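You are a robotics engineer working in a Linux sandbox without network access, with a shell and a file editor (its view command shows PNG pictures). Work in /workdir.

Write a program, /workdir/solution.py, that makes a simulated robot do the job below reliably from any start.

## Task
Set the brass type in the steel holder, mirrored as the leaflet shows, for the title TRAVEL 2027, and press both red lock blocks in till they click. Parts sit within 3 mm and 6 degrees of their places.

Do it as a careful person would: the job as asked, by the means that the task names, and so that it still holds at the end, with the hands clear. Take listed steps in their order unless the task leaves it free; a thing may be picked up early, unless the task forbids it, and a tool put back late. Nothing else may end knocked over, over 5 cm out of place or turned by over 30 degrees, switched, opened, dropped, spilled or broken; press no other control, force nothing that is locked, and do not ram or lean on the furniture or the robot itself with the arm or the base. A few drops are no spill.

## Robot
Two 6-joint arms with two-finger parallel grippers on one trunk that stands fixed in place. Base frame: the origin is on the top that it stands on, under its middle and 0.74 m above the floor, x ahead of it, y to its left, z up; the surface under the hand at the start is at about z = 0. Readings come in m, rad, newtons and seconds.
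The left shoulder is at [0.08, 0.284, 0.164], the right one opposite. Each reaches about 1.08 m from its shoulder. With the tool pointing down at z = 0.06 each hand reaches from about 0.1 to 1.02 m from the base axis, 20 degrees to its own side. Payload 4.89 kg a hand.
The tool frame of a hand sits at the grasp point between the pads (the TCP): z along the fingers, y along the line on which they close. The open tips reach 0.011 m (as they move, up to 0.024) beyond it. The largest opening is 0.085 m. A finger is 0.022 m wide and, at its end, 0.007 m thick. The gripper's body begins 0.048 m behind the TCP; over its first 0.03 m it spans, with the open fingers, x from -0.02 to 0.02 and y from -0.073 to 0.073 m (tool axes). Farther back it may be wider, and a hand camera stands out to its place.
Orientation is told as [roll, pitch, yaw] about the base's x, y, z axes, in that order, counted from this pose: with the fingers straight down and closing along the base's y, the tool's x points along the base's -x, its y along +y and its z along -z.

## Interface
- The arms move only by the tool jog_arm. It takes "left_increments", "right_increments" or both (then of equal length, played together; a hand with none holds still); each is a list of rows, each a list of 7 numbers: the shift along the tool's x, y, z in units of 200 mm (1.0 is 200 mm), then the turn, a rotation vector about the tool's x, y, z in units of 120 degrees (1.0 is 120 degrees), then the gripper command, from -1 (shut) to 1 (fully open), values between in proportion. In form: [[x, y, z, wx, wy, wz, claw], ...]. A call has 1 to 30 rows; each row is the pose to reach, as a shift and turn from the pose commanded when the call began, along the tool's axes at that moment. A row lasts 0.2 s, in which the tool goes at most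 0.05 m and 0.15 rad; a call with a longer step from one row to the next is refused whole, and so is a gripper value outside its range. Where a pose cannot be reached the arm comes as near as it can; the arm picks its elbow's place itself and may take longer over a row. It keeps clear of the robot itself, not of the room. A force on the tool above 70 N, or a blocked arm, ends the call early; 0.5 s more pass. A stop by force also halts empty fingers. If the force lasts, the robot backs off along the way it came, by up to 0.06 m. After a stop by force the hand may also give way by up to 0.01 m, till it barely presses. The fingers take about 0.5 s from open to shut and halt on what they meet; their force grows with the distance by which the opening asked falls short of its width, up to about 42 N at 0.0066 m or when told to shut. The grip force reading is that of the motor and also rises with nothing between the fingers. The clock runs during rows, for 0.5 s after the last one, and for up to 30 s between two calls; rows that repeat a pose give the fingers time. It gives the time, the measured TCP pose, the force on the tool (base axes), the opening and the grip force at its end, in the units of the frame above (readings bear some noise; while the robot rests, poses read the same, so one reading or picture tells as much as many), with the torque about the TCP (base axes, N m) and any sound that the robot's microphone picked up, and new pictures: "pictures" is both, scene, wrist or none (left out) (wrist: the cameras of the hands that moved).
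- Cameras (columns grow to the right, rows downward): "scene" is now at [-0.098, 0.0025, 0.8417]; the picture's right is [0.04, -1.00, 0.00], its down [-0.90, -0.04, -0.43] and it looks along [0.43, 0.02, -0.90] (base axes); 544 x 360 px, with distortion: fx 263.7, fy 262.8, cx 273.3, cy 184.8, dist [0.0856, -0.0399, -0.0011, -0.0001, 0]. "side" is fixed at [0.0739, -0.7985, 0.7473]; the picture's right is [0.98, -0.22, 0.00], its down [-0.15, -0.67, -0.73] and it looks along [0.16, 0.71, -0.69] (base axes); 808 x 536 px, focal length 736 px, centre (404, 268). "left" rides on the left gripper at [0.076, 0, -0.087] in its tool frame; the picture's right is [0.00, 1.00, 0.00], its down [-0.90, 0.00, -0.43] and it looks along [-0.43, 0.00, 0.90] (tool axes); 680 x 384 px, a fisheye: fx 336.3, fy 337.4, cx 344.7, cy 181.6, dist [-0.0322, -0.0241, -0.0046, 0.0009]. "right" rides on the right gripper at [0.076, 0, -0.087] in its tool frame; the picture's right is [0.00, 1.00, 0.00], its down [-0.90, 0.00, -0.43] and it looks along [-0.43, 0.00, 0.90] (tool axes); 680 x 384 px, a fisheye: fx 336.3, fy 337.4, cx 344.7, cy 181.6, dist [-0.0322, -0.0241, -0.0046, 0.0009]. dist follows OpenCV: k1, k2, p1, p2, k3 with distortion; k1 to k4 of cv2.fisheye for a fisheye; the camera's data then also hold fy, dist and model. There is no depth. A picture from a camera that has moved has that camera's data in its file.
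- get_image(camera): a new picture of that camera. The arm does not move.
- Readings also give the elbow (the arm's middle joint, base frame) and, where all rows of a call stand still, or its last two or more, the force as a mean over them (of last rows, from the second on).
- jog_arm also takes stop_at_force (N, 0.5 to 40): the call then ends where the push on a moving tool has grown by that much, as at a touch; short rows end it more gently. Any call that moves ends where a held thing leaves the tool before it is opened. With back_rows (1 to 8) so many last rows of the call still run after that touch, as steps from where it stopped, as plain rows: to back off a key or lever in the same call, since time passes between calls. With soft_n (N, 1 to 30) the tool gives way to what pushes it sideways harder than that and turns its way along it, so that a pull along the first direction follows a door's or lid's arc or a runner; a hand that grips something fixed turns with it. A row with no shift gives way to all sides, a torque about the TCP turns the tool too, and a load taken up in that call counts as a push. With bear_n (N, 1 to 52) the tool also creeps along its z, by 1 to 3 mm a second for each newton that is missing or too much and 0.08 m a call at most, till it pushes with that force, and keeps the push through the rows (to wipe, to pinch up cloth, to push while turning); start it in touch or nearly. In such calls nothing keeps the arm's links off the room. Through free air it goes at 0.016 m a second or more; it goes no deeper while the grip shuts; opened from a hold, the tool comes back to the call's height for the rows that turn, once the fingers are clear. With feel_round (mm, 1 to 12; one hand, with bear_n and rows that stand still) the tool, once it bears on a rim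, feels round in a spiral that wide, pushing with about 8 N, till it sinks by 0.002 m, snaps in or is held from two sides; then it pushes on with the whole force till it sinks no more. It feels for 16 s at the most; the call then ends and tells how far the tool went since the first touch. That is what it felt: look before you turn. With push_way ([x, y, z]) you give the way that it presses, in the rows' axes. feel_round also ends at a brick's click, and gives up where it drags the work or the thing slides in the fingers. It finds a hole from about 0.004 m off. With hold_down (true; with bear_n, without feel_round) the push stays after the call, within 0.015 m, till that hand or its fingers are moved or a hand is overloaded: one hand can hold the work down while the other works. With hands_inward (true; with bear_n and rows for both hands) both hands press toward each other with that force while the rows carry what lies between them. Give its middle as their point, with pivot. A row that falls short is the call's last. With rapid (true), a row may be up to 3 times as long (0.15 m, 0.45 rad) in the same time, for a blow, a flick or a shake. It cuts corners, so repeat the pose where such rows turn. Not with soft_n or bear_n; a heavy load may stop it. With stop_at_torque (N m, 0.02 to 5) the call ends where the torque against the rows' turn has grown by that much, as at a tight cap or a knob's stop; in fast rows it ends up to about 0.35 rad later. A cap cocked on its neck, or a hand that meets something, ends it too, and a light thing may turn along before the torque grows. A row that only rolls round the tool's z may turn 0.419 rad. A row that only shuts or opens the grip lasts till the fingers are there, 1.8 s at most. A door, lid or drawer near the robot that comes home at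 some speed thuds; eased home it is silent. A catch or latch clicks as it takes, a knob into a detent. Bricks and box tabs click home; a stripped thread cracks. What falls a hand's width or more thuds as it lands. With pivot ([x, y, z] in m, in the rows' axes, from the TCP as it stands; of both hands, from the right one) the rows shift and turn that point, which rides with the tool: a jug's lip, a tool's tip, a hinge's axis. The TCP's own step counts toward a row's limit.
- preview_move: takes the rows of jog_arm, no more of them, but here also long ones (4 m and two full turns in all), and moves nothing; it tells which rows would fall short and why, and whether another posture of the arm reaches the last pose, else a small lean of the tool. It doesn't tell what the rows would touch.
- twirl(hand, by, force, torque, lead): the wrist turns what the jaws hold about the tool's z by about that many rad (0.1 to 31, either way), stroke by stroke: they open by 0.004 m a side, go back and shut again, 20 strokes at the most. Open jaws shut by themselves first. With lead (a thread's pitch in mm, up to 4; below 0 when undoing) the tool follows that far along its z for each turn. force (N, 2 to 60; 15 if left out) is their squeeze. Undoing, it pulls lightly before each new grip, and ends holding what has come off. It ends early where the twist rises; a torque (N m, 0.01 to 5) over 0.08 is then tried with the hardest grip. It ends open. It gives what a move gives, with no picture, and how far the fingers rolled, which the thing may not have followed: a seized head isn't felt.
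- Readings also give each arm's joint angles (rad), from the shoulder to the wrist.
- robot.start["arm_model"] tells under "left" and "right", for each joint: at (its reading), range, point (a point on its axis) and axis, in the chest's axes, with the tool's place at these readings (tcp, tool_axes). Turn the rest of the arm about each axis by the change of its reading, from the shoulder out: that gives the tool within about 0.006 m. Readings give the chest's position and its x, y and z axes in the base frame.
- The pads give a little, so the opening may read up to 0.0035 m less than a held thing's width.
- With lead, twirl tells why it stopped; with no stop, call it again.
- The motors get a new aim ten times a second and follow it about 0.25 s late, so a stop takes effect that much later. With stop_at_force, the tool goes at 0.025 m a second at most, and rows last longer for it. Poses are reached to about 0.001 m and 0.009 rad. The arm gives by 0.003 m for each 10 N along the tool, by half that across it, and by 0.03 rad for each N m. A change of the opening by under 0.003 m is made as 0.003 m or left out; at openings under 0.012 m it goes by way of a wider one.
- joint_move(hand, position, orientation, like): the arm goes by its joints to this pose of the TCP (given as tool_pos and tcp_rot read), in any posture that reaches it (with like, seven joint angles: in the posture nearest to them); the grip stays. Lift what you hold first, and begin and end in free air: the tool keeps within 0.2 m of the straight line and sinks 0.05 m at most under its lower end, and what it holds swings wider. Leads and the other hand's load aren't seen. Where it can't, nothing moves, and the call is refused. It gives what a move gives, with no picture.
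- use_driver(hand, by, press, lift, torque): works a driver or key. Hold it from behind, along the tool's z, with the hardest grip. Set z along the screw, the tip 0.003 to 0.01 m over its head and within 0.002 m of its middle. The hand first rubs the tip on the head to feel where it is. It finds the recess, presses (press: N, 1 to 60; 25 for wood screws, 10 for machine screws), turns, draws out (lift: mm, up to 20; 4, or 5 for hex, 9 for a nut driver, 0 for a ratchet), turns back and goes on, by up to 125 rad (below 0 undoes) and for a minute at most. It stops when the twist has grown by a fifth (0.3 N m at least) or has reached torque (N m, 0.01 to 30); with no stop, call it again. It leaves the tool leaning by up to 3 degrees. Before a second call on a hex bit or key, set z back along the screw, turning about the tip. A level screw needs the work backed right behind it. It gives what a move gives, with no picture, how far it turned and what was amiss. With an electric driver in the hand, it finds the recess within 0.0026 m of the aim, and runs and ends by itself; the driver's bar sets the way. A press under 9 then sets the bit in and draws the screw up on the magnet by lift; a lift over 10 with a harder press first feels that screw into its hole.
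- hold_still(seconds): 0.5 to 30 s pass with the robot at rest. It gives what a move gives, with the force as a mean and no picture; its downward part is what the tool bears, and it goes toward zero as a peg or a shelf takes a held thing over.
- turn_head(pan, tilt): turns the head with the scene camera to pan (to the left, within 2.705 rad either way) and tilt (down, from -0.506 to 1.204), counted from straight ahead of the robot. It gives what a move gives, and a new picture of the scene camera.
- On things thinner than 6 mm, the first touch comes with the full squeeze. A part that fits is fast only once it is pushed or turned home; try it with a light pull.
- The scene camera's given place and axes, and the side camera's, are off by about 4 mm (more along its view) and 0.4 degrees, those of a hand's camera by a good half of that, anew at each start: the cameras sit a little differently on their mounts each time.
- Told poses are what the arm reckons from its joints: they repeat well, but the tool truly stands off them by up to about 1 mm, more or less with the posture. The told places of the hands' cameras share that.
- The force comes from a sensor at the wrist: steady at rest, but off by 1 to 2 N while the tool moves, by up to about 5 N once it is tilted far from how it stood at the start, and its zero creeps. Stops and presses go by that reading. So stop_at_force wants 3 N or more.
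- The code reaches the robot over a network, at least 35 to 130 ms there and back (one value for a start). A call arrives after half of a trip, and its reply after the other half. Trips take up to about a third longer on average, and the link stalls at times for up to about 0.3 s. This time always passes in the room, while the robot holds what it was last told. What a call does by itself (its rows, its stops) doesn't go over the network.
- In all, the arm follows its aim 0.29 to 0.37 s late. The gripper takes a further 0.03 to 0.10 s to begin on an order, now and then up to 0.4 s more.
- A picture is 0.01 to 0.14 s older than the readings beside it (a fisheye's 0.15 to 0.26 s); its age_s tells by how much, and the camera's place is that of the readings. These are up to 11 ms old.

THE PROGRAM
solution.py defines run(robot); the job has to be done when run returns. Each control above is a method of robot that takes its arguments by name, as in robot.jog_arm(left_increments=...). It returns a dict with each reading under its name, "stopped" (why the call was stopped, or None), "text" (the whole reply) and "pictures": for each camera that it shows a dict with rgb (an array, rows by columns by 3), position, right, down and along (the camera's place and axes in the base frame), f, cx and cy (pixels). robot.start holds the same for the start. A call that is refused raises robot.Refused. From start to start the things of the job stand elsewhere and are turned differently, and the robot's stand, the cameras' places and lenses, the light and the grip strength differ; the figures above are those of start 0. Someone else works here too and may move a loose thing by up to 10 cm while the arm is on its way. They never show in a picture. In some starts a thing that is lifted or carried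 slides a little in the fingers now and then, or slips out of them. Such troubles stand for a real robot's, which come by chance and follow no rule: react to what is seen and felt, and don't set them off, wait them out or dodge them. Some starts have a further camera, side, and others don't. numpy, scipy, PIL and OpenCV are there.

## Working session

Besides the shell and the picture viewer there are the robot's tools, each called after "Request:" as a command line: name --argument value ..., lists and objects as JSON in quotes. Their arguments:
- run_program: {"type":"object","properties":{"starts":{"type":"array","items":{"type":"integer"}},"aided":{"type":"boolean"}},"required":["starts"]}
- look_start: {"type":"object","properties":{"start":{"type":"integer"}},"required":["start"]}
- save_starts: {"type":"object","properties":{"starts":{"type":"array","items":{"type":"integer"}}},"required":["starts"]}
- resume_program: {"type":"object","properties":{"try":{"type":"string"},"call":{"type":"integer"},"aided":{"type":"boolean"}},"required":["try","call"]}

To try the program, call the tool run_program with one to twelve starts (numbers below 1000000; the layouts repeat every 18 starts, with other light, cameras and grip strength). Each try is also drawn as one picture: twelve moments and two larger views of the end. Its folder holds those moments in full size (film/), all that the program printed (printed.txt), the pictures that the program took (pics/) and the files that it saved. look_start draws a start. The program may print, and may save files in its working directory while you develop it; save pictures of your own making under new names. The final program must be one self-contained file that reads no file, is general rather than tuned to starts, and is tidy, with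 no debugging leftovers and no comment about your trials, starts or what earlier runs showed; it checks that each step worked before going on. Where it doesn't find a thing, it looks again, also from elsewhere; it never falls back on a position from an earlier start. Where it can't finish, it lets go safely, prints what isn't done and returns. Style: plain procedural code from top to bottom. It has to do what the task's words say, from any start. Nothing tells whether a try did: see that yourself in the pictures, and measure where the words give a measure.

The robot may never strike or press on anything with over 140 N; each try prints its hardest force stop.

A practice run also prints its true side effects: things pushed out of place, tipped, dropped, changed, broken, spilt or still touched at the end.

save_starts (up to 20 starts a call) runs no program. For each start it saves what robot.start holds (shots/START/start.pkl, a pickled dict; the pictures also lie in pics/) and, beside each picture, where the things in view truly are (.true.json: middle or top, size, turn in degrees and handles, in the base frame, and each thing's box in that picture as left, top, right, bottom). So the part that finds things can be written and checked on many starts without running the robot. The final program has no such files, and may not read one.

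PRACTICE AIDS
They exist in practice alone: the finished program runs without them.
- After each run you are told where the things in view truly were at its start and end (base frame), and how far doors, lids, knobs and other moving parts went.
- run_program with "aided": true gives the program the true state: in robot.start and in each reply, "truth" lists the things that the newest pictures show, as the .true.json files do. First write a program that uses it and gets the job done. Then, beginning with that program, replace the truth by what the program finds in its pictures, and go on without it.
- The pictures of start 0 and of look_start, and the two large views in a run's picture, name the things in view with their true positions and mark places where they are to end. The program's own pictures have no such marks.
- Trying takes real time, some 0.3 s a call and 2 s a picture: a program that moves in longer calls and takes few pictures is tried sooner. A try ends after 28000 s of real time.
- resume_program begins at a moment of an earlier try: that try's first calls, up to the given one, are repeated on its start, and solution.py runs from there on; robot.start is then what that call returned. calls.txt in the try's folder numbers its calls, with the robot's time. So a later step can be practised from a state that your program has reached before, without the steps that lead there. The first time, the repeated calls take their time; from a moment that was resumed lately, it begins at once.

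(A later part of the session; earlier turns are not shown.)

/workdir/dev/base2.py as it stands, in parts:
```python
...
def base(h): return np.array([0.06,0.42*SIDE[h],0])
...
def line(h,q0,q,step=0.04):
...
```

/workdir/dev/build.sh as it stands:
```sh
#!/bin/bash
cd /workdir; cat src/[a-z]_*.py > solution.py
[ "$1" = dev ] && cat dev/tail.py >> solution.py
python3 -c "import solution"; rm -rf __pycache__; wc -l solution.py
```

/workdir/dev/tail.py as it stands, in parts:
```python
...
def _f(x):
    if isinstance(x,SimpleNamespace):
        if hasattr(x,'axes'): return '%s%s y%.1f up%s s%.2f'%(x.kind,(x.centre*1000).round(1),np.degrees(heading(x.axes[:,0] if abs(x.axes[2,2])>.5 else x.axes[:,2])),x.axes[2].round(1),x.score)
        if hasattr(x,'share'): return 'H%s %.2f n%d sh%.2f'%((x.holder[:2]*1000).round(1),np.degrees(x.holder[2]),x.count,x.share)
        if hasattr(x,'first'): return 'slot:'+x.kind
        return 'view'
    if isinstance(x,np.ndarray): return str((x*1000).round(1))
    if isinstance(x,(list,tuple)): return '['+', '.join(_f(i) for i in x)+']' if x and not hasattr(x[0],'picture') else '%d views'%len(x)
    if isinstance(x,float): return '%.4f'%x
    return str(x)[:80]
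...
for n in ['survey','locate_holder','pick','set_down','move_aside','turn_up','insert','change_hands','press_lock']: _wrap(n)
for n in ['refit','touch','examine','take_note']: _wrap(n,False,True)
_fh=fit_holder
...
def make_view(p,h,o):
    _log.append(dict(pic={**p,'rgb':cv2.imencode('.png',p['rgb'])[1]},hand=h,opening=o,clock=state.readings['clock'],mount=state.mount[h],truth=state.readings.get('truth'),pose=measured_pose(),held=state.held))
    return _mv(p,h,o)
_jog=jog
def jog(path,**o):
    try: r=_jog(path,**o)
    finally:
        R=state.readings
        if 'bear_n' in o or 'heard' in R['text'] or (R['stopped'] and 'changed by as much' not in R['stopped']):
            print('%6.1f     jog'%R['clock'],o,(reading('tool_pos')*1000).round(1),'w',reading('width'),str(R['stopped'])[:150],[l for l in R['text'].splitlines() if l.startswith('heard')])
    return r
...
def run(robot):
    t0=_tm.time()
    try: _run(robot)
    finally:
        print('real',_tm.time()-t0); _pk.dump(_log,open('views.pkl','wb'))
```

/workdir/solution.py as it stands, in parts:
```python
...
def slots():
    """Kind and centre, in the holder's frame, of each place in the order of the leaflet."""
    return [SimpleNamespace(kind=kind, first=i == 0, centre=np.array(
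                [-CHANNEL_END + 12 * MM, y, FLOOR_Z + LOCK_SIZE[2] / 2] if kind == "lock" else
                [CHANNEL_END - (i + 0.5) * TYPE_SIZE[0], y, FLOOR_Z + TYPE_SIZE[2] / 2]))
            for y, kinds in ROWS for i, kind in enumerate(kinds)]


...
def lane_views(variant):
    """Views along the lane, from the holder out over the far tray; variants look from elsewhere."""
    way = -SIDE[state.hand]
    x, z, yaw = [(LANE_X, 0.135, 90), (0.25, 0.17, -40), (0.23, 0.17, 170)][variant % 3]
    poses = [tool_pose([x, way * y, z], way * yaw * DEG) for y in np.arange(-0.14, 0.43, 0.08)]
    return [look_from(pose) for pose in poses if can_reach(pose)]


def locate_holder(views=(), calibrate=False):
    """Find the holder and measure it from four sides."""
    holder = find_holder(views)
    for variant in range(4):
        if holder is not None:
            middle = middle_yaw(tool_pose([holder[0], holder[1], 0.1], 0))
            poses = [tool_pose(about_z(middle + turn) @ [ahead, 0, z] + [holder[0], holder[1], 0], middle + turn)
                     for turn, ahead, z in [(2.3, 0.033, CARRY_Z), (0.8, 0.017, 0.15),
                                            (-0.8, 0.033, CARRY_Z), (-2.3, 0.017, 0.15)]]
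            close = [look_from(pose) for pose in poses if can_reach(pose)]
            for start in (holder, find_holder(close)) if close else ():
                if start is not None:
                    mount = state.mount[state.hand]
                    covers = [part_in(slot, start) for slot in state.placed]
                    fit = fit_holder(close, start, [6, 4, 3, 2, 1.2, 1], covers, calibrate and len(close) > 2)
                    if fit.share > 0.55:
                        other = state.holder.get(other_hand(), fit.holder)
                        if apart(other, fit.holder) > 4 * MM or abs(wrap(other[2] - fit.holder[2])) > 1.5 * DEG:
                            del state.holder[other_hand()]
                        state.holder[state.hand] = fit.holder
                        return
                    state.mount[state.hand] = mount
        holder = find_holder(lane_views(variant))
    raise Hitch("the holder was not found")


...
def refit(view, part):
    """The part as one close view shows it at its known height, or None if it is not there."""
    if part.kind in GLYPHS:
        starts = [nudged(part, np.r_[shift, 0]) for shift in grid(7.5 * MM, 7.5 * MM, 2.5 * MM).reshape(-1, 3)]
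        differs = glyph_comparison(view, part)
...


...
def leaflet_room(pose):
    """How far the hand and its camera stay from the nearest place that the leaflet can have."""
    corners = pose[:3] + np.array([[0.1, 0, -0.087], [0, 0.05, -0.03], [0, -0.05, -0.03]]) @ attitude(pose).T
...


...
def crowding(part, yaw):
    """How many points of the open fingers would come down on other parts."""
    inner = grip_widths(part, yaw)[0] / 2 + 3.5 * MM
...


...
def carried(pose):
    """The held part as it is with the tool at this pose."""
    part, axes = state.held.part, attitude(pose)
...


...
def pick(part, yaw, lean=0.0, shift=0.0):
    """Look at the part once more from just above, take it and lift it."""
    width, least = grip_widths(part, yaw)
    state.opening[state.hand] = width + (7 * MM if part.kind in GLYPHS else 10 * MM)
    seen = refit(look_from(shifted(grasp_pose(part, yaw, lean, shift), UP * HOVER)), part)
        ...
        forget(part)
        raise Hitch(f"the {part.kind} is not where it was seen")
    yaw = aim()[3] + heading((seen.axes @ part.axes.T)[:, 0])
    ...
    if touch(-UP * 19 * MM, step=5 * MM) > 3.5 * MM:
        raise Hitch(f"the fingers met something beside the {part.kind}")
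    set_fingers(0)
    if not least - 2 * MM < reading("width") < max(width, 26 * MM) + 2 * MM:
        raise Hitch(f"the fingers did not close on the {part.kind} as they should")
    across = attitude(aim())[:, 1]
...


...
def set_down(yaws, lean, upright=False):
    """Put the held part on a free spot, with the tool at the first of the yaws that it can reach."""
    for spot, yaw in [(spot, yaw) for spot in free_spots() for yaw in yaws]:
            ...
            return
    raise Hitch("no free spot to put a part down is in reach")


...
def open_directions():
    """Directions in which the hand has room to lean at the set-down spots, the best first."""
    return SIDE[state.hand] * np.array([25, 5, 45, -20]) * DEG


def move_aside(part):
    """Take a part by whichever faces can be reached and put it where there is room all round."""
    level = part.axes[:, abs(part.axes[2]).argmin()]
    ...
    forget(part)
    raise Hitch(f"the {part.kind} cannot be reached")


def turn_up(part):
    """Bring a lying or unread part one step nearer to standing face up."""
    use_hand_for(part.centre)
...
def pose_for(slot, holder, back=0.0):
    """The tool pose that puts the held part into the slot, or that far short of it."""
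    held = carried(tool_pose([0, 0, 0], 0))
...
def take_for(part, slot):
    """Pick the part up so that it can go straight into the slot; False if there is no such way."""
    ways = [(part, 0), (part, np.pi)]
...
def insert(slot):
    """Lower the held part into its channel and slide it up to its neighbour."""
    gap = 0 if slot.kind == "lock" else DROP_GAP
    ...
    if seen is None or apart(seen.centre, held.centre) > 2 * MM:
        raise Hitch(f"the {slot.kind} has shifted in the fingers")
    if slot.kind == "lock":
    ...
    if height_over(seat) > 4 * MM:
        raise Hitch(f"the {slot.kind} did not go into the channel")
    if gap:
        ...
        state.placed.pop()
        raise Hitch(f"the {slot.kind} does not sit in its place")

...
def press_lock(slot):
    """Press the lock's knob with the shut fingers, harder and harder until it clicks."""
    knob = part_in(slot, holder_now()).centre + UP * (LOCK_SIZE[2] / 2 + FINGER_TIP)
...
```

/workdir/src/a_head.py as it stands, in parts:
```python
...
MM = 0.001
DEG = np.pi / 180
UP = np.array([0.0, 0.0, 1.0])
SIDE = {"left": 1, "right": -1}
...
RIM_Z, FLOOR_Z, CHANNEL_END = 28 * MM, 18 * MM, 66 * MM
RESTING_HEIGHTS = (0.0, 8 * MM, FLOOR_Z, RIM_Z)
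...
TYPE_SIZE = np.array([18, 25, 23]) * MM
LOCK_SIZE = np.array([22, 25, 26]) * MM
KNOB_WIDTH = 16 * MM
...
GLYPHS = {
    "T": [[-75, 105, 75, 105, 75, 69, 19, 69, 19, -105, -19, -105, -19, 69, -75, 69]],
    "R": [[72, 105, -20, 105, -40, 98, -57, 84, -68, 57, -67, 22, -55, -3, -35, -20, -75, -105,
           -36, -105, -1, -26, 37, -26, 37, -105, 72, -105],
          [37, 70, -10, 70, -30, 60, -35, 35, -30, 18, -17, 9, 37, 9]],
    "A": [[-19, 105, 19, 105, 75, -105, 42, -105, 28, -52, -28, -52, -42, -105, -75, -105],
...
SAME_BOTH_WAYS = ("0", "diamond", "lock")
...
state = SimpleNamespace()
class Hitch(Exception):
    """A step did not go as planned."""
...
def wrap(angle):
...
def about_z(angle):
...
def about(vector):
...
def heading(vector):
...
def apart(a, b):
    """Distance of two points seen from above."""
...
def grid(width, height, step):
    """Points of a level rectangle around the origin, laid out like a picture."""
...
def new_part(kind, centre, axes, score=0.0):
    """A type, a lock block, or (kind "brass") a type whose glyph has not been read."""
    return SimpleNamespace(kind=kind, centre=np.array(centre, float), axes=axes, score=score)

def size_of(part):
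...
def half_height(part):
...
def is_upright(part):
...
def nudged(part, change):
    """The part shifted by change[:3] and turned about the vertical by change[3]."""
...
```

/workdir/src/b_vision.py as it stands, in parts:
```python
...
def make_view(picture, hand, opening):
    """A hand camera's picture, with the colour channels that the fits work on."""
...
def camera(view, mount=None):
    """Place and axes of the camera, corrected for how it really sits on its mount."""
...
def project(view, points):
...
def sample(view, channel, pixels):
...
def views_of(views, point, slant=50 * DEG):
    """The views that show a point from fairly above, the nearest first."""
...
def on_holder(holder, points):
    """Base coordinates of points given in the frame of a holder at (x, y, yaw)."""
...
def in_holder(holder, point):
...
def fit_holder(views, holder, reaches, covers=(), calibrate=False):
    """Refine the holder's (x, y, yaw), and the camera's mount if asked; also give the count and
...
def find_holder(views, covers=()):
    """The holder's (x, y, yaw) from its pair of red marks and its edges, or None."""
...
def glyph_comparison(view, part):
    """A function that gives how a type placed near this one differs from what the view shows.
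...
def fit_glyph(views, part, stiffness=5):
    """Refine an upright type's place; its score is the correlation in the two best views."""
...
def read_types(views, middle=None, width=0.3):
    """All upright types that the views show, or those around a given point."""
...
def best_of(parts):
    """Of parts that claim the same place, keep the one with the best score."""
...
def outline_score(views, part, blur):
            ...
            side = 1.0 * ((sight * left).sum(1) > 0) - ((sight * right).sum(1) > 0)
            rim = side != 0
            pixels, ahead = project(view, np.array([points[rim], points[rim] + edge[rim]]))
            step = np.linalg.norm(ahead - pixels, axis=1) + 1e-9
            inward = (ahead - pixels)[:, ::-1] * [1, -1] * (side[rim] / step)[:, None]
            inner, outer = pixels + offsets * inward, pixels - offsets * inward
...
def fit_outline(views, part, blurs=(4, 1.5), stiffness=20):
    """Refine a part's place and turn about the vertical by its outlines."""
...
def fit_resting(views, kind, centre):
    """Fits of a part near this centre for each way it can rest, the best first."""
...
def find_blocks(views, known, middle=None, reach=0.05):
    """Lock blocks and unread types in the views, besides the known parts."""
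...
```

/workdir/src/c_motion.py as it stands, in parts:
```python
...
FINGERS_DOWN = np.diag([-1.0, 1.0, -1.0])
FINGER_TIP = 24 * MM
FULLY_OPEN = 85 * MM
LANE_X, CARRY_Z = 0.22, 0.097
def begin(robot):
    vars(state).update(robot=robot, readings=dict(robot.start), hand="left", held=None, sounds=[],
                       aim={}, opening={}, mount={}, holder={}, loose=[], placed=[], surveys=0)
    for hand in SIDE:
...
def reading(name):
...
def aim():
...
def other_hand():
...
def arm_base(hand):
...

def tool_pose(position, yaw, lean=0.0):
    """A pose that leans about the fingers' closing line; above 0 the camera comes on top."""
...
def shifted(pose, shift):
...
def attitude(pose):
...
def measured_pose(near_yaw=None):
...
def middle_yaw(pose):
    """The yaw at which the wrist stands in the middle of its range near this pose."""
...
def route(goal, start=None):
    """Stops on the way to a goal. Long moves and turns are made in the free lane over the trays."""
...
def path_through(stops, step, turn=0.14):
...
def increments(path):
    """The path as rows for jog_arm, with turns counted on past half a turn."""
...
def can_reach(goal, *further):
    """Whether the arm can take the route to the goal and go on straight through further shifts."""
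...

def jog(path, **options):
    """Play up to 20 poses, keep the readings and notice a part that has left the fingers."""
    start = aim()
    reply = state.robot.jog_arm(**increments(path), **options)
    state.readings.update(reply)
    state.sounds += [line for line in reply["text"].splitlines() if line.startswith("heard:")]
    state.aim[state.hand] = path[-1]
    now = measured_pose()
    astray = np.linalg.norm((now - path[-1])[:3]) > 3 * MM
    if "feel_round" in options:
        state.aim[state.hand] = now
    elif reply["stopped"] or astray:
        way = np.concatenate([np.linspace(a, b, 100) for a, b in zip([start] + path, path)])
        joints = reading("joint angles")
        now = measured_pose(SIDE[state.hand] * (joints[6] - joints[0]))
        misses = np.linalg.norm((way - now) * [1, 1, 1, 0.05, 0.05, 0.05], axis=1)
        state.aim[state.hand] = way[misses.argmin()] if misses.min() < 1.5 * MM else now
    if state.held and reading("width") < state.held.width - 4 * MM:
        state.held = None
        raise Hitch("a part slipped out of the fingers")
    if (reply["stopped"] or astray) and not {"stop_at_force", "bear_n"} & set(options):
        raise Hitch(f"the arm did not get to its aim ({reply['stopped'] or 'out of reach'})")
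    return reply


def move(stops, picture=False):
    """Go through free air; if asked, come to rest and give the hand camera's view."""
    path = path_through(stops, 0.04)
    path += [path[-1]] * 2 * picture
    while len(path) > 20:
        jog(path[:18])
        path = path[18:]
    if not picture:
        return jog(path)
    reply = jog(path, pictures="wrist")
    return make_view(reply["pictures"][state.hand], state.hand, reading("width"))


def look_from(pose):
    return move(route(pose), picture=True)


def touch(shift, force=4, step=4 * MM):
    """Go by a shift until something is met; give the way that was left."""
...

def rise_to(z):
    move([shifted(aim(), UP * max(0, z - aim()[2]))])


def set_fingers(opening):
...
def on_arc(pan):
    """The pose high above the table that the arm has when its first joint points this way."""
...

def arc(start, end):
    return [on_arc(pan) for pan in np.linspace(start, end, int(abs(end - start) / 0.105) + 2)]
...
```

View /tmp/a.png

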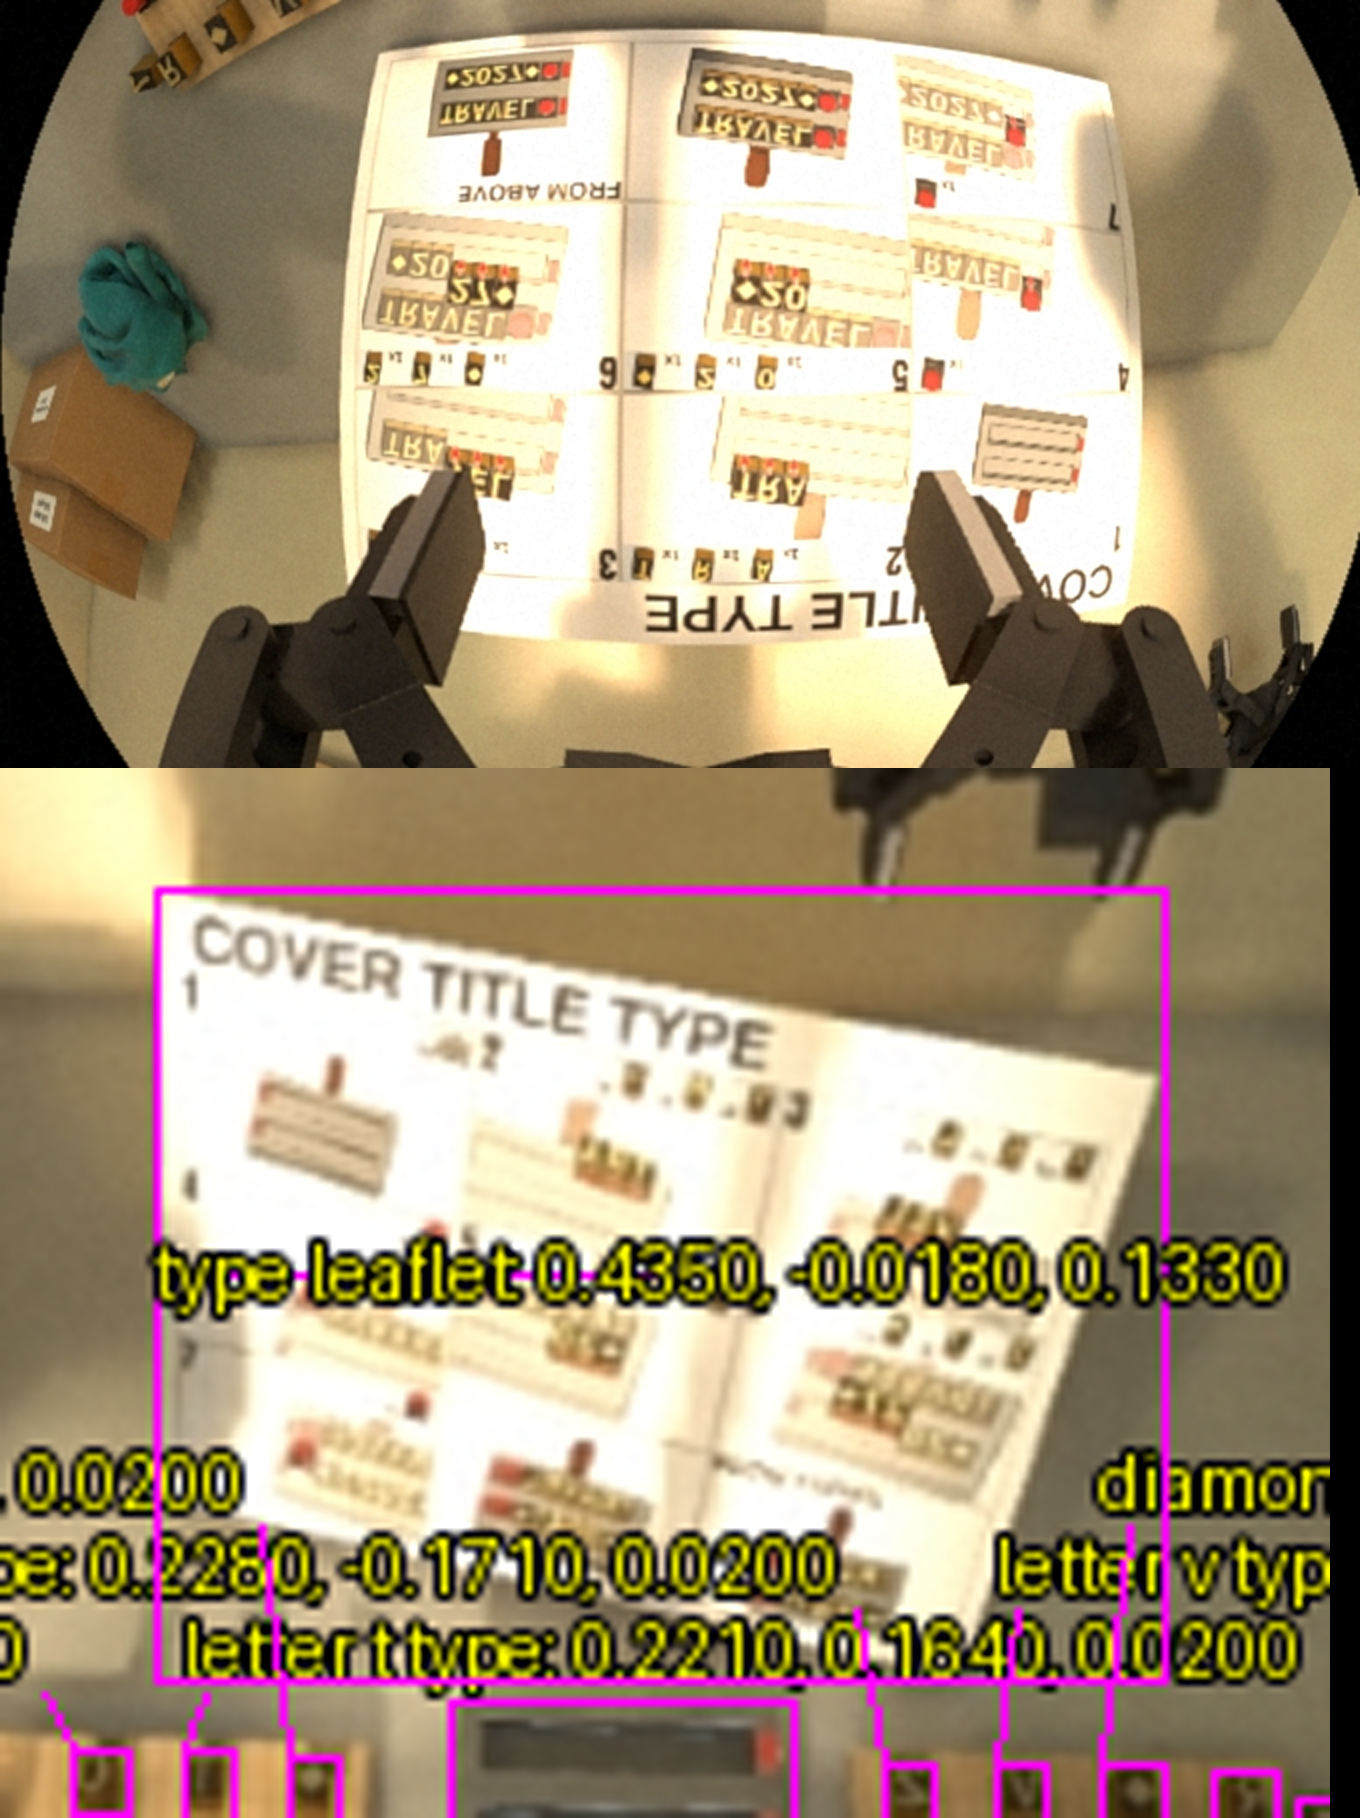

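```bash
cd /workdir && cp -r src dev/src_v1 && python3 - <<'EOF'
import re
def sub(path, old, new):
    s=open(path).read(); assert s.count(old)==1,(path,old,s.count(old)); open(path,'w').write(s.replace(old,new))

# ---- head
sub('src/a_head.py','''    return SimpleNamespace(kind=kind, centre=np.array(centre, float), axes=axes, score=score)''',
'''    return SimpleNamespace(kind=kind, centre=np.array(centre, float), axes=axes, score=score, sure=True)''')

# ---- vision
sub('src/b_vision.py','''            rim = side != 0
''','''            rim = side != 0
            if not rim.any():
                continue
''')

# ---- motion
m='src/c_motion.py'
sub(m,'''FINGER_TIP = 24 * MM
''','''CAMERA_IN_TOOL = np.array([75.7, 0, -87]) * MM
FINGER_TIP = 24 * MM
''')
sub(m,'''                       aim={}, opening={}, mount={}, holder={}, loose=[], placed=[], surveys=0)''',
'''                       aim={}, opening={}, mount={}, holder={}, loose=[], placed=[], clicks=0,
                       surveys=0, surveyed=None, spots=list(SET_DOWN_SPOTS))''')
s=open(m).read()
a=s.index('def jog(path'); b=s.index('def look_from')
s=s[:a]+'''def jog(path, **options):
    """Play up to 20 poses, keep the readings and notice a part that has left the fingers."""
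    start = aim()
    try:
        reply = state.robot.jog_arm(**increments(path), **options)
    except state.robot.Refused as refusal:
        raise Hitch(f"a move was refused ({refusal})")
    state.readings.update(reply)
    state.sounds += [line for line in reply["text"].splitlines() if line.startswith("heard:")]
    state.aim[state.hand] = path[-1]
    if "bear_n" in options:
        state.aim[state.hand] = measured_pose()
    elif reply["stopped"]:
        way = np.concatenate([np.linspace(a, b, 100) for a, b in zip([start] + path, path)])
        joints = reading("joint angles")
        now = measured_pose(SIDE[state.hand] * (joints[6] - joints[0]))
        misses = np.linalg.norm((way - now) * [1, 1, 1, 0.05, 0.05, 0.05], axis=1)
        state.aim[state.hand] = way[misses.argmin()] if misses.min() < 1.5 * MM else now
    if state.held and reading("width") < state.held.width - 4 * MM:
        state.held = None
        raise Hitch("a part slipped out of the fingers")
    if reply["stopped"] and not {"stop_at_force", "bear_n"} & set(options):
        raise Hitch(f"the arm was stopped ({reply['stopped']})")


def move(stops, picture=False):
    """Go through free air and come to rest; if asked, give the hand camera's view from there."""
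    goal = stops[-1]
    for way in (stops, [goal]):
        path = path_through(way, 0.04) + [goal] * 2
        while len(path) > 20:
            jog(path[:18])
            path = path[18:]
        jog(path, **({"pictures": "wrist"} if picture else {}))
        state.aim[state.hand] = measured_pose()
        if np.linalg.norm((aim() - goal)[:3]) < 2.5 * MM:
            return hand_view() if picture else None
    raise Hitch("a pose was out of reach")


def hand_view():
    """The newest picture, placed by the tool's pose so that what is seen and reached agree."""
    place = aim()[:3] + attitude(aim()) @ CAMERA_IN_TOOL
    picture = dict(state.readings["pictures"][state.hand], position=place)
    return make_view(picture, state.hand, reading("width"))


'''+s[b:]
a=s.index('def touch('); b=s.index('def rise_to')
s=s[:a]+'''def touch(goal, force=4, step=4 * MM):
    """Go straight toward a pose until something is met; give the way that was left."""
    jog(path_through([goal], max(step, np.linalg.norm((goal - aim())[:3]) / 19)), stop_at_force=force)
    return np.linalg.norm((goal - aim())[:3])


'''+s[b:]
s=s.replace('''    move([shifted(aim(), UP * max(0, z - aim()[2]))])
''','''    if aim()[2] < z - 2 * MM:
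        move([shifted(aim(), UP * (z - aim()[2]))])
''')
a=s.index('def arc(')
s=s[:a]+'''def lane_entry():
    side = SIDE[state.hand]
    return tool_pose([LANE_X, side * 0.08, 0.16], -side * 0.7)


def swing(pan):
    """Stops that raise the arm and swing it, high above everything, to this turn of its first joint."""
    stops = route(lane_entry()) if aim()[2] < 0.2 else [shifted(aim(), UP * max(0, 0.4 - aim()[2]))]
    start = middle_yaw(stops[-1])
    return stops + [on_arc(turn) for turn in np.linspace(start, pan, int(abs(pan - start) / 0.105) + 2)]


def park():
    move(swing(SIDE[state.hand] * 2.88))


def unpark():
    move(swing(lane_entry()[3]) + [lane_entry()])


def change_hands():
    park()
    state.hand = other_hand()
    unpark()


def within_reach(hand, point):
    return 0.25 < apart(point, arm_base(hand)) < 0.91


def needs_other_hand(point):
    return not within_reach(state.hand, point) and within_reach(other_hand(), point)


'''
open(m,'w').write(s)
EOF
cat > /workdir/src/d_task.py <<'EOF'
# ---------------------------------------------------------------- looking for things

def slots():
    """Kind and centre, in the holder's frame, of each place in the order of the leaflet."""
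    return [SimpleNamespace(kind=kind, centre=np.array(
                [-CHANNEL_END + 12 * MM, y, FLOOR_Z + LOCK_SIZE[2] / 2] if kind == "lock" else
                [CHANNEL_END - (i + 0.5) * TYPE_SIZE[0], y, FLOOR_Z + TYPE_SIZE[2] / 2]))
            for y, kinds in ROWS for i, kind in enumerate(kinds)]


def holder_now():
    """The holder as the working hand measured it; the arms differ by a millimetre or so."""
    return state.holder.get(state.hand, state.holder.get(other_hand()))


def part_in(slot, holder):
    return new_part(slot.kind, on_holder(holder, slot.centre), about_z(holder[2]))


def placed_parts():
    return [part_in(slot, holder_now()) for slot in state.placed]


def lane_views(variant):
    """Views along the lane, from the holder out over the far tray; variants look from elsewhere."""
    way = -SIDE[state.hand]
    x, z, yaw = [(LANE_X, 0.135, 90), (0.25, 0.17, -40), (0.23, 0.17, 170)][variant % 3]
    poses = [tool_pose([x, way * y, z], way * yaw * DEG) for y in np.arange(-0.14, 0.43, 0.08)]
    return [look_from(pose) for pose in poses if can_reach(pose)]


def holder_views(holder):
    """Views of the holder from four sides."""
    middle = middle_yaw(tool_pose([holder[0], holder[1], 0.1], 0))
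    poses = [tool_pose(about_z(middle + turn) @ [ahead, 0, z] + [holder[0], holder[1], 0], middle + turn)
             for turn, ahead, z in [(2.3, 0.033, CARRY_Z), (0.8, 0.017, 0.15),
                                    (-0.8, 0.033, CARRY_Z), (-2.3, 0.017, 0.15)]]
    return [look_from(pose) for pose in poses if can_reach(pose)]


def locate_holder(views):
    """Find the holder and measure it; a hand's first measurement also calibrates its camera."""
    for variant in range(4):
        holder = find_holder(views)
        views = [] if holder is None else holder_views(holder)
        for start in (holder, find_holder(views)) if views else ():
            if start is None:
                continue
            mount = state.mount[state.hand]
            covers = [part_in(slot, start) for slot in state.placed]
            fit = fit_holder(views, start, [6, 4, 3, 2, 1.2, 1], covers, len(views) > 2 and not mount.any())
            if fit.share > 0.55:
                other = state.holder.get(other_hand(), fit.holder)
                if apart(other, fit.holder) > 3 * MM or abs(wrap(other[2] - fit.holder[2])) > 1.5 * DEG:
                    del state.holder[other_hand()]
                state.holder[state.hand] = fit.holder
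                return
            state.mount[state.hand] = mount
        if find_holder(views) is None:
            views = lane_views(variant)
    raise Hitch("the holder was not found")


def on_its_support(part):
    """The part at the height of the surface it stands on; not sure, if that is none of the known ones."""
    foot = part.centre[2] - half_height(part)
    nearest = min(RESTING_HEIGHTS, key=lambda z: abs(z - foot))
    part.sure = abs(nearest - foot) < 3 * MM
    return nudged(part, [0, 0, nearest - foot, 0]) if part.sure else part


def new_sightings(views, middle=None):
    """The loose parts in these views, or those around the middle given."""
    placed = placed_parts()
    types = read_types(views) if middle is None else read_types(views[:4], middle, 0.08)
    seen = types + find_blocks(views, types + placed + state.loose * (middle is not None), middle)
    return [on_its_support(part) for part in seen if all(apart(part.centre, p.centre) > 9 * MM for p in placed)]


def survey():
    """Look over the working hand's part of the table and note anew what lies there."""
    state.opening[state.hand] = FULLY_OPEN
    views = lane_views(state.surveys // 2)
    state.surveys += 1
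    holder = find_holder(views)
    if state.hand not in state.holder or holder is not None and apart(holder, holder_now()) > 5 * MM:
        locate_holder(views)
    parts = [part for part in state.loose if len(views_of(views, part.centre, 38 * DEG)) < 2]
    for part in new_sightings(views):
        part.sure &= len(views_of(views, part.centre, 43 * DEG)) > 1
        earlier = [other for other in parts if apart(other.centre, part.centre) < 14 * MM]
        if part.sure or not earlier:
            parts = [other for other in parts if apart(other.centre, part.centre) >= 14 * MM] + [part]
    state.loose, state.surveyed = parts, state.hand


def examine(part):
    """Look at a part from all sides that can be reached; give it as it is then seen."""
    state.opening[state.hand] = 0.06
    way = -SIDE[state.hand]
    level = part.axes[:, abs(part.axes[2]).argmin()]
    yaws = sorted(heading(level) + np.arange(4) * 90 * DEG, key=lambda yaw: wrap(yaw - middle_yaw(aim())))
    poses = [tool_pose(part.centre + about_z(yaw) @ [-0.01, 0, 0.066], yaw) for yaw in yaws]
    near_x = np.clip(part.centre[0], 0.225 if abs(part.centre[1]) > 0.25 else 0.15, 0.23)
    poses = [tool_pose([x, part.centre[1] + way * 0.03, 0.105], way * 90 * DEG)
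             for x in (near_x, near_x + 0.05)] + poses
    views = views_of([look_from(pose) for pose in poses if leaflet_room(pose) > 0 and can_reach(pose)], part.centre)
    forget(part)
    seen = best_of(state.loose + new_sightings(views, part.centre + UP * half_height(part)))
    found = min(seen, key=lambda other: apart(other.centre, part.centre), default=None)
    if found is None or apart(found.centre, part.centre) > 25 * MM:
        raise Hitch(f"the {part.kind} is not where it was seen")
    forget(found)
    if found.kind not in GLYPHS:
        found = on_its_support(fit_resting(views, found.kind, found.centre)[0])
    found.sure = True
    state.loose.append(found)
    return found


def forget(part):
    state.loose = [other for other in state.loose if other is not part]


def refit(view, part):
    """The part as one close view shows it at its known height, or None if it is not there."""
    if part.kind in GLYPHS:
        starts = [nudged(part, np.r_[shift, 0]) for shift in grid(7.5 * MM, 7.5 * MM, 2.5 * MM).reshape(-1, 3)]
        differs = glyph_comparison(view, part)
        fit = fit_glyph([view], min(starts, key=lambda start: np.sum(differs(start) ** 2)), 3000)
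        return fit if fit.score > 0.75 else None
    fit = fit_outline([view], part, (6, 3, 1.5), 500)
    return fit if fit.score > 0.4 else None


def shows_in_place(view, part):
    """Whether the view shows this type's glyph, or this lock's knob, just where it should be."""
    if part.kind == "lock":
        knob = part.centre + UP * LOCK_SIZE[2] / 2 + grid(8 * MM, 8 * MM, 2 * MM)
        return (sample(view, "red", project(view, knob)) > 1.05).mean() > 0.9
    seen = refit(view, part)
    return (seen is not None and apart(seen.centre, part.centre) < 2.5 * MM
            and abs(heading((seen.axes @ part.axes.T)[:, 0])) < 5 * DEG)


# ---------------------------------------------------------------- taking and putting down

HOVER = 50 * MM
PAD_SHIFT = 3 * MM
KNOB_RISE = 11 * MM
SET_DOWN_SPOTS = [np.array([x, side * y, 0]) for y in (0.145, 0.19, 0.12) for x in (0.07, 0.04) for side in (1, -1)]


def leaflet_room(pose):
    """How far the hand and its camera stay from the nearest place that the leaflet can have."""
    corners = pose[:3] + np.array([[0.1, 0, -0.087], [0, 0.05, -0.03], [0, -0.05, -0.03]]) @ attitude(pose).T
    return min(0.31 + 0.5 * z - x + max(0, abs(y) - 0.33) for x, y, z in corners)


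def grasp_pose(part, yaw, lean=0.0, shift=0.0):
    """The pose whose finger tips reach to the middle of a type, or of an upright lock's base."""
    height = -6.5 * MM if part.kind == "lock" and is_upright(part) else 1.5 * MM
    pose = tool_pose(part.centre + UP * height - part.axes[:, 0] * shift, yaw, lean)
    return shifted(pose, -FINGER_TIP * attitude(pose)[:, 2])


def width_across(part, yaw):
    return abs(about_z(yaw)[:, 1] @ part.axes) @ size_of(part)


def crowding(part, yaw):
    """How many points of the open fingers would come down on other parts."""
    finger = grid(24 * MM, 8 * MM, 2 * MM).reshape(-1, 3) + [0, width_across(part, yaw) / 2 + 7.5 * MM, 0]
    points = part.centre + np.vstack([finger, -finger]) @ about_z(yaw).T
    others = [other for other in state.loose + placed_parts() if apart(other.centre, part.centre) > 9 * MM]
    return sum((abs((points - other.centre) * [1, 1, 0] @ other.axes) < size_of(other) / 2).all(1).sum()
               for other in others)


def can_take(pose):
    return can_reach(shifted(pose, UP * HOVER), -UP * (HOVER + 2 * MM))


def carried(pose):
    """The held part as it is with the tool at this pose."""
    part, axes = state.held.part, attitude(pose)
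    return new_part(part.kind, pose[:3] + axes @ part.centre, axes @ part.axes)


def shut_on(part, least, most):
    set_fingers(0)
    if not least - 2 * MM < reading("width") < most + 2 * MM:
        raise Hitch(f"the fingers did not close on the {part.kind} as they should")


def pick(part, yaw, lean=0.0, shift=0.0, by_knob=False):
    """Look at the part once more from just above, take it and lift it.

    A lock to be held by its round knob is first squared up by a grip on its base."""
    width = width_across(part, yaw)
    least, most = (TYPE_SIZE[0], TYPE_SIZE[1]) if part.kind == "brass" else (width, width)
    state.opening[state.hand] = width + (7 * MM if part.kind in GLYPHS else 10 * MM)
    seen = refit(look_from(shifted(grasp_pose(part, yaw, lean, shift), UP * HOVER)), part)
    forget(part)
    if seen is None:
        raise Hitch(f"the {part.kind} is not where it was seen")
    yaw = aim()[3] + wrap(yaw - aim()[3]) + heading((seen.axes @ part.axes.T)[:, 0])
    grasp = grasp_pose(seen, yaw, lean, shift)
    move([shifted(grasp, UP * 22 * MM)])
    if touch(grasp, step=5 * MM) > 3.5 * MM:
        raise Hitch(f"the fingers met something beside the {part.kind}")
    shut_on(part, least, most)
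    if by_knob:
        set_fingers(width + 5 * MM)
        move([shifted(grasp, UP * KNOB_RISE)])
        shut_on(part, KNOB_WIDTH, KNOB_WIDTH)
    pose = measured_pose()
    centre = (seen.centre - pose[:3]) @ attitude(pose) * [1, 0, 1]
    state.held = SimpleNamespace(width=reading("width"),
                                 part=new_part(part.kind, centre, attitude(grasp).T @ seen.axes))
    rise_to(max(CARRY_Z, aim()[2] + 30 * MM))


def let_go(room=7 * MM):
    width, state.held = reading("width"), None
    set_fingers(min(width + room, FULLY_OPEN))


def free_spots():
    """Places behind the trays with nothing near, those on the hand's side of the table first."""
    def is_free(spot):
        x, y, _ = in_holder(holder_now(), spot)
        return (not (abs(x) < 0.115 and -0.085 < y < 0.13)
                and all(apart(spot, part.centre) > 55 * MM for part in state.loose))
    return sorted(filter(is_free, state.spots), key=lambda spot: spot[1] * aim()[1] < 0)


def set_down(yaws, lean):
    """Put the held part on a free spot, with the tool at the first of the yaws that it can reach."""
    for spot, yaw in [(spot, yaw) for spot in free_spots() for yaw in yaws]:
        pose = tool_pose([0, 0, 0], yaw, lean)
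        pose = shifted(pose, spot + UP * half_height(carried(pose)) - carried(pose).centre)
        if can_take(pose):
            stops = route(shifted(pose, UP * HOVER))
            move(stops + [shifted(stops[-1], -UP * (HOVER - 32 * MM))])
            if touch(shifted(stops[-1], -UP * (HOVER + 6 * MM))) > 17 * MM:
                state.spots = [other for other in state.spots if apart(other, spot) > 40 * MM]
                raise Hitch("the spot to put a part down is taken")
            part = carried(measured_pose())
            let_go(12 * MM)
            top = abs(part.axes[2]).argmax()
            part.axes = about(np.cross(part.axes[:, top], UP) * np.sign(part.axes[2, top])) @ part.axes
            part.centre[2] = half_height(part)
            state.loose.append(part)
            return rise_to(CARRY_Z)
    raise Hitch("no free spot to put a part down is in reach")


def is_set_down(part):
    return any(apart(part.centre, spot) < 15 * MM for spot in SET_DOWN_SPOTS)


def open_directions():
    """Directions in which the hand has room to lean at the set-down spots, the best first."""
    return SIDE[state.hand] * np.array([25, 5, 45, -20]) * DEG


def move_aside(part):
    """Take a part by whichever faces can be reached and put it where there is room all round."""
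    level = part.axes[:, abs(part.axes[2]).argmin()]
    yaws = heading(level) + np.arange(4) * 90 * DEG
    grasps = sorted([(yaw, lean * DEG) for lean in (0, 12, -12, 24, -24, 36) for yaw in yaws],
                    key=lambda grasp: crowding(part, grasp[0]) + abs(grasp[1]) * 10
                    - min(0, leaflet_room(grasp_pose(part, *grasp))) * 1000)
    for yaw, lean in grasps:
        if can_take(grasp_pose(part, yaw, lean)):
            pick(part, yaw, lean)
            front = part.axes[:, 2] if abs(part.axes[2, 2]) < 0.5 else part.axes[:, 0]
            turns = [direction + half for half in (0, np.pi) for direction in open_directions()]
            return set_down([yaw + turn - heading(front) for turn in turns], lean)
    forget(part)
    raise Hitch(f"the {part.kind} cannot be reached")


def turn_up(part):
    """Bring a lying or unread part one step nearer to standing face up."""
    part = examine(part)
    if is_upright(part) and part.kind != "brass":
        return
    if is_set_down(part) and not is_upright(part):
        front = part.axes[:, 2] if part.axes[2, 2] > -0.5 else part.axes[:, 0]
        for yaw in heading(front) + np.array([0, np.pi][:1 + (part.axes[2, 2] < -0.5)]):
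            if np.cos(yaw - open_directions()[0]) > 0.6 and can_take(grasp_pose(part, yaw, 50 * DEG)):
                pick(part, yaw, 50 * DEG)
                return set_down(open_directions() + np.pi, -30 * DEG)
    move_aside(part)


# ---------------------------------------------------------------- setting the holder

DROP_GAP = 4 * MM


def pose_for(slot, holder, back=0.0):
    """The tool pose that puts the held part into the slot, or that far short of it."""
    held = carried(tool_pose([0, 0, 0], 0))
    pose = tool_pose([0, 0, 0], holder[2] - heading(held.axes[:, 0]))
    return shifted(pose, on_holder(holder, slot.centre - [back, 0, 0]) - carried(pose).centre)


def take_for(part, slot):
    """Pick the part up so that it can go straight into the slot; False if there is no such way."""
    ways = [(part, 0), (part, np.pi)]
    if part.kind in SAME_BOTH_WAYS:
        turned = nudged(part, [0, 0, 0, np.pi])
        ways += [(turned, 0), (turned, np.pi)]
    plans = []
    for way, half in ways:
        yaw = heading(way.axes[:, 0]) + half
        take = grasp_pose(way, yaw, 0, PAD_SHIFT)
        put = grasp_pose(part_in(slot, holder_now()), holder_now()[2] + half, 0, PAD_SHIFT + DROP_GAP)
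        room = min(leaflet_room(take), leaflet_room(put), 0.04)
        twist = max(abs(wrap(pose[3] - middle_yaw(pose))) for pose in (take, put))
        if crowding(way, yaw) < 3 and twist < 2.97:
            plans.append((twist - 100 * room, way, yaw, take, put))
    for _, way, yaw, take, put in sorted(plans, key=lambda plan: plan[0]):
        if can_take(take) and can_take(put):
            part.axes = way.axes
            pick(part, yaw, 0, PAD_SHIFT, by_knob=part.kind == "lock")
            return True
    return False


def look_at_slot(slot, gap):
    """Hold the part over its slot, check its seat in the fingers and measure the holder."""
    for _ in range(2):
        above = pose_for(slot, holder_now(), gap)
        above[2] = CARRY_Z
        view = look_from(above)
        held = carried(aim())
        if not shows_in_place(view, held):
            raise Hitch(f"the {slot.kind} has shifted in the fingers")
        fit = fit_holder([view], holder_now(), [3, 2, 1.2], placed_parts() + [held])
        if fit.share > 0.4:
            return fit.holder
        locate_holder([view])
    raise Hitch("the holder is not where it was measured")


def insert(slot):
    """Lower the held part into its channel and slide it up to its neighbour."""
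    gap = 0 if slot.kind == "lock" else DROP_GAP
    holder = look_at_slot(slot, gap)
    seat = pose_for(slot, holder, gap)
    seat[3] = aim()[3] + wrap(seat[3] - aim()[3])
    move([shifted(seat, UP * 27 * MM)])
    state.sounds.clear()
    touch(shifted(seat, -UP * 1.5 * MM), step=5 * MM)
    for _ in range(2):
        if reading("tool_pos")[2] > seat[2] + 5 * MM:
            jog([aim()], bear_n=8, feel_round=3)
    if reading("tool_pos")[2] > seat[2] + 5 * MM:
        raise Hitch(f"the {slot.kind} did not go into the channel")
    if gap:
        along = about_z(holder[2])[:, 0]
        jog([shifted(aim(), UP * 0.8 * MM)])
        for force in (4, 9):
            left = (seat - aim())[:3] @ along + gap
            if left > 0.8 * MM:
                touch(shifted(aim(), along * (left + 2 * MM)), force, 1.5 * MM)
    let_go()
    view = move([np.r_[aim()[:2], CARRY_Z - 10 * MM, aim()[3:]]], picture=True)
    part = part_in(slot, holder)
    if not shows_in_place(view, part):
        part.sure = False
        state.loose.append(part)
        raise Hitch(f"the {slot.kind} does not sit in its place")
    state.placed.append(slot)


def clicked():
    return any("snap" in sound or "click" in sound for sound in state.sounds)


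def press_lock(slot):
    """Press the lock's knob with the shut fingers, harder and harder until it clicks."""
    knob = part_in(slot, holder_now()).centre + UP * (LOCK_SIZE[2] / 2 + FINGER_TIP)
    pose = tool_pose(knob - about_z(holder_now()[2])[:, 0] * 2 * MM, aim()[3])
    set_fingers(0)
    move([shifted(pose, UP * 10 * MM)])
    touch(shifted(pose, -UP * 4 * MM), step=2 * MM)
    for force in (15, 30, 42, 52):
        if not clicked():
            jog([aim()] * 6, bear_n=force)
    rise_to(CARRY_Z + 10 * MM)
    if not clicked():
        raise Hitch("it did not click")
    state.clicks += 1


def recover():
    """After a hitch, get clear of everything, with an empty hand."""
    if aim()[2] > 0.25:
        unpark()
    if not state.held and state.opening[state.hand] == 0:
        let_go(10 * MM)
    rise_to(CARRY_Z - 10 * MM)
    if state.held:
        lean = aim()[4:] @ about_z(aim()[3])[:2, 1]
        set_down([direction + half for half in (0, np.pi) for direction in open_directions()], lean)


def next_step(slot):
    """Do the next thing that brings a part into this slot."""
    def effort(part):
        return (apart(part.centre, holder_now()) > 0.09, not is_set_down(part),
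                not within_reach(state.hand, part.centre), not part.sure, -part.score)
    ready = [part for part in state.loose if part.kind == slot.kind and is_upright(part)]
    lying = [part for part in state.loose if part.kind == ("lock" if slot.kind == "lock" else "brass")]
    part = min(ready or lying, key=effort, default=None)
    if state.hand not in state.holder or part is None and state.surveyed != state.hand:
        survey()
    elif part is None or needs_other_hand(part.centre):
        change_hands()
    elif not ready:
        turn_up(part)
    elif not part.sure:
        examine(part)
    elif take_for(part, slot):
        insert(slot)
    elif is_set_down(part):
        change_hands()
    else:
        move_aside(part)


def persist(step, slot, is_done):
    """Repeat a step until its work is done, recovering from each hitch; False if it never is."""
    hitches = 0
    for _ in range(30):
        if is_done() or hitches > 7:
            break
        try:
            recover()
            step(slot)
        except Hitch as hitch:
            print(f"Hitch with the {slot.kind}: {hitch}.")
            hitches += 1
            state.surveyed = None
    return is_done()


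def set_title():
    """Fill the slots in the leaflet's order, pressing each lock home once it is in."""
    for count, slot in enumerate(slots()):
        if not persist(next_step, slot, lambda: len(state.placed) > count):
            return
        locks = sum(other.kind == "lock" for other in state.placed)
        if not persist(press_lock, slot, lambda: state.clicks == locks):
            return


def run(robot):
    begin(robot)
    state.hand = "left"
    change_hands()
    set_title()
    recover()
    park()
    for slot in slots()[len(state.placed):]:
        print(f"Not done: the {slot.kind} is not set.")
    if state.clicks < len(ROWS):
        print(f"Not done: {len(ROWS) - state.clicks} of the lock blocks did not click.")
EOF
cd /workdir && python3 - <<'EOF'
s=open('dev/tail.py').read()
s=s.replace("for n in ['refit','touch','examine','take_note']","for n in ['refit','touch','examine','new_sightings']")
s=s.replace("if hasattr(x,'first'): return 'slot:'+x.kind","if hasattr(x,'kind'): return 'slot:'+x.kind")
s=s.replace("x.axes[2].round(1),x.score)","x.axes[2].round(1),x.score)+('' if x.sure else '?')")
s=s.replace("if isinstance(x,np.ndarray): return str((x*1000).round(1))","if isinstance(x,np.ndarray): return str((x[:3]*1000).round(1))")
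s=s.replace("pose=measured_pose()","pose=aim()")
s=s.replace("_log=[]","_log=[]\nnp.set_printoptions(suppress=True)")
s=s.replace("""    try: r=_jog(path,**o)
    finally:
        R=state.readings
""","""    try: r=_jog(path,**o)
    finally:
        R=state.readings
        _calls.append((R['clock'],state.hand,path[-1],reading('tool_pos'),reading('tcp_rot'),reading('width'),reading('wrist_force'),o,R['stopped'],R['text'][-600:] if R['stopped'] else '',R.get('truth') if 'pictures' in o else None))
""").replace("_jog=jog","_calls=[]\n_jog=jog").replace("_pk.dump(_log,open('views.pkl','wb'))","_pk.dump(_log,open('views.pkl','wb')); _pk.dump(_calls,open('jogs.pkl','wb'))")
open('dev/tail.py','w').write(s)
EOF
cat dev/tail.py | tail -25; dev/build.sh dev
```

```text
_fh=fit_holder
def fit_holder(v,h,r,*a,**k):
    o=_fh(v,h,r,*a,**k)
    if r[0]!=4: print('         fit_holder',len(v),_f(o),'d',((o.holder-h)*1000).round(1),(state.mount[state.hand]*1000).round(1) if len(v)>1 else '')
    return o
_mv=make_view
def make_view(p,h,o):
    _log.append(dict(pic={**p,'rgb':cv2.imencode('.png',p['rgb'])[1]},hand=h,opening=o,clock=state.readings['clock'],mount=state.mount[h],truth=state.readings.get('truth'),pose=aim(),held=state.held))
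    return _mv(p,h,o)
_calls=[]
_jog=jog
def jog(path,**o):
    try: r=_jog(path,**o)
    finally:
        R=state.readings
        _calls.append((R['clock'],state.hand,path[-1],reading('tool_pos'),reading('tcp_rot'),reading('width'),reading('wrist_force'),o,R['stopped'],R['text'][-600:] if R['stopped'] else '',R.get('truth') if 'pictures' in o else None))
        if 'bear_n' in o or 'heard' in R['text'] or (R['stopped'] and 'changed by as much' not in R['stopped']):
            print('%6.1f     jog'%R['clock'],o,(reading('tool_pos')*1000).round(1),'w',reading('width'),str(R['stopped'])[:150],[l for l in R['text'].splitlines() if l.startswith('heard')])
    return r
_run=run
def run(robot):
    t0=_tm.time()
    try: _run(robot)
    finally:
        print('real',_tm.time()-t0); _pk.dump(_log,open('views.pkl','wb')); _pk.dump(_calls,open('jogs.pkl','wb'))
1282 solution.py
```

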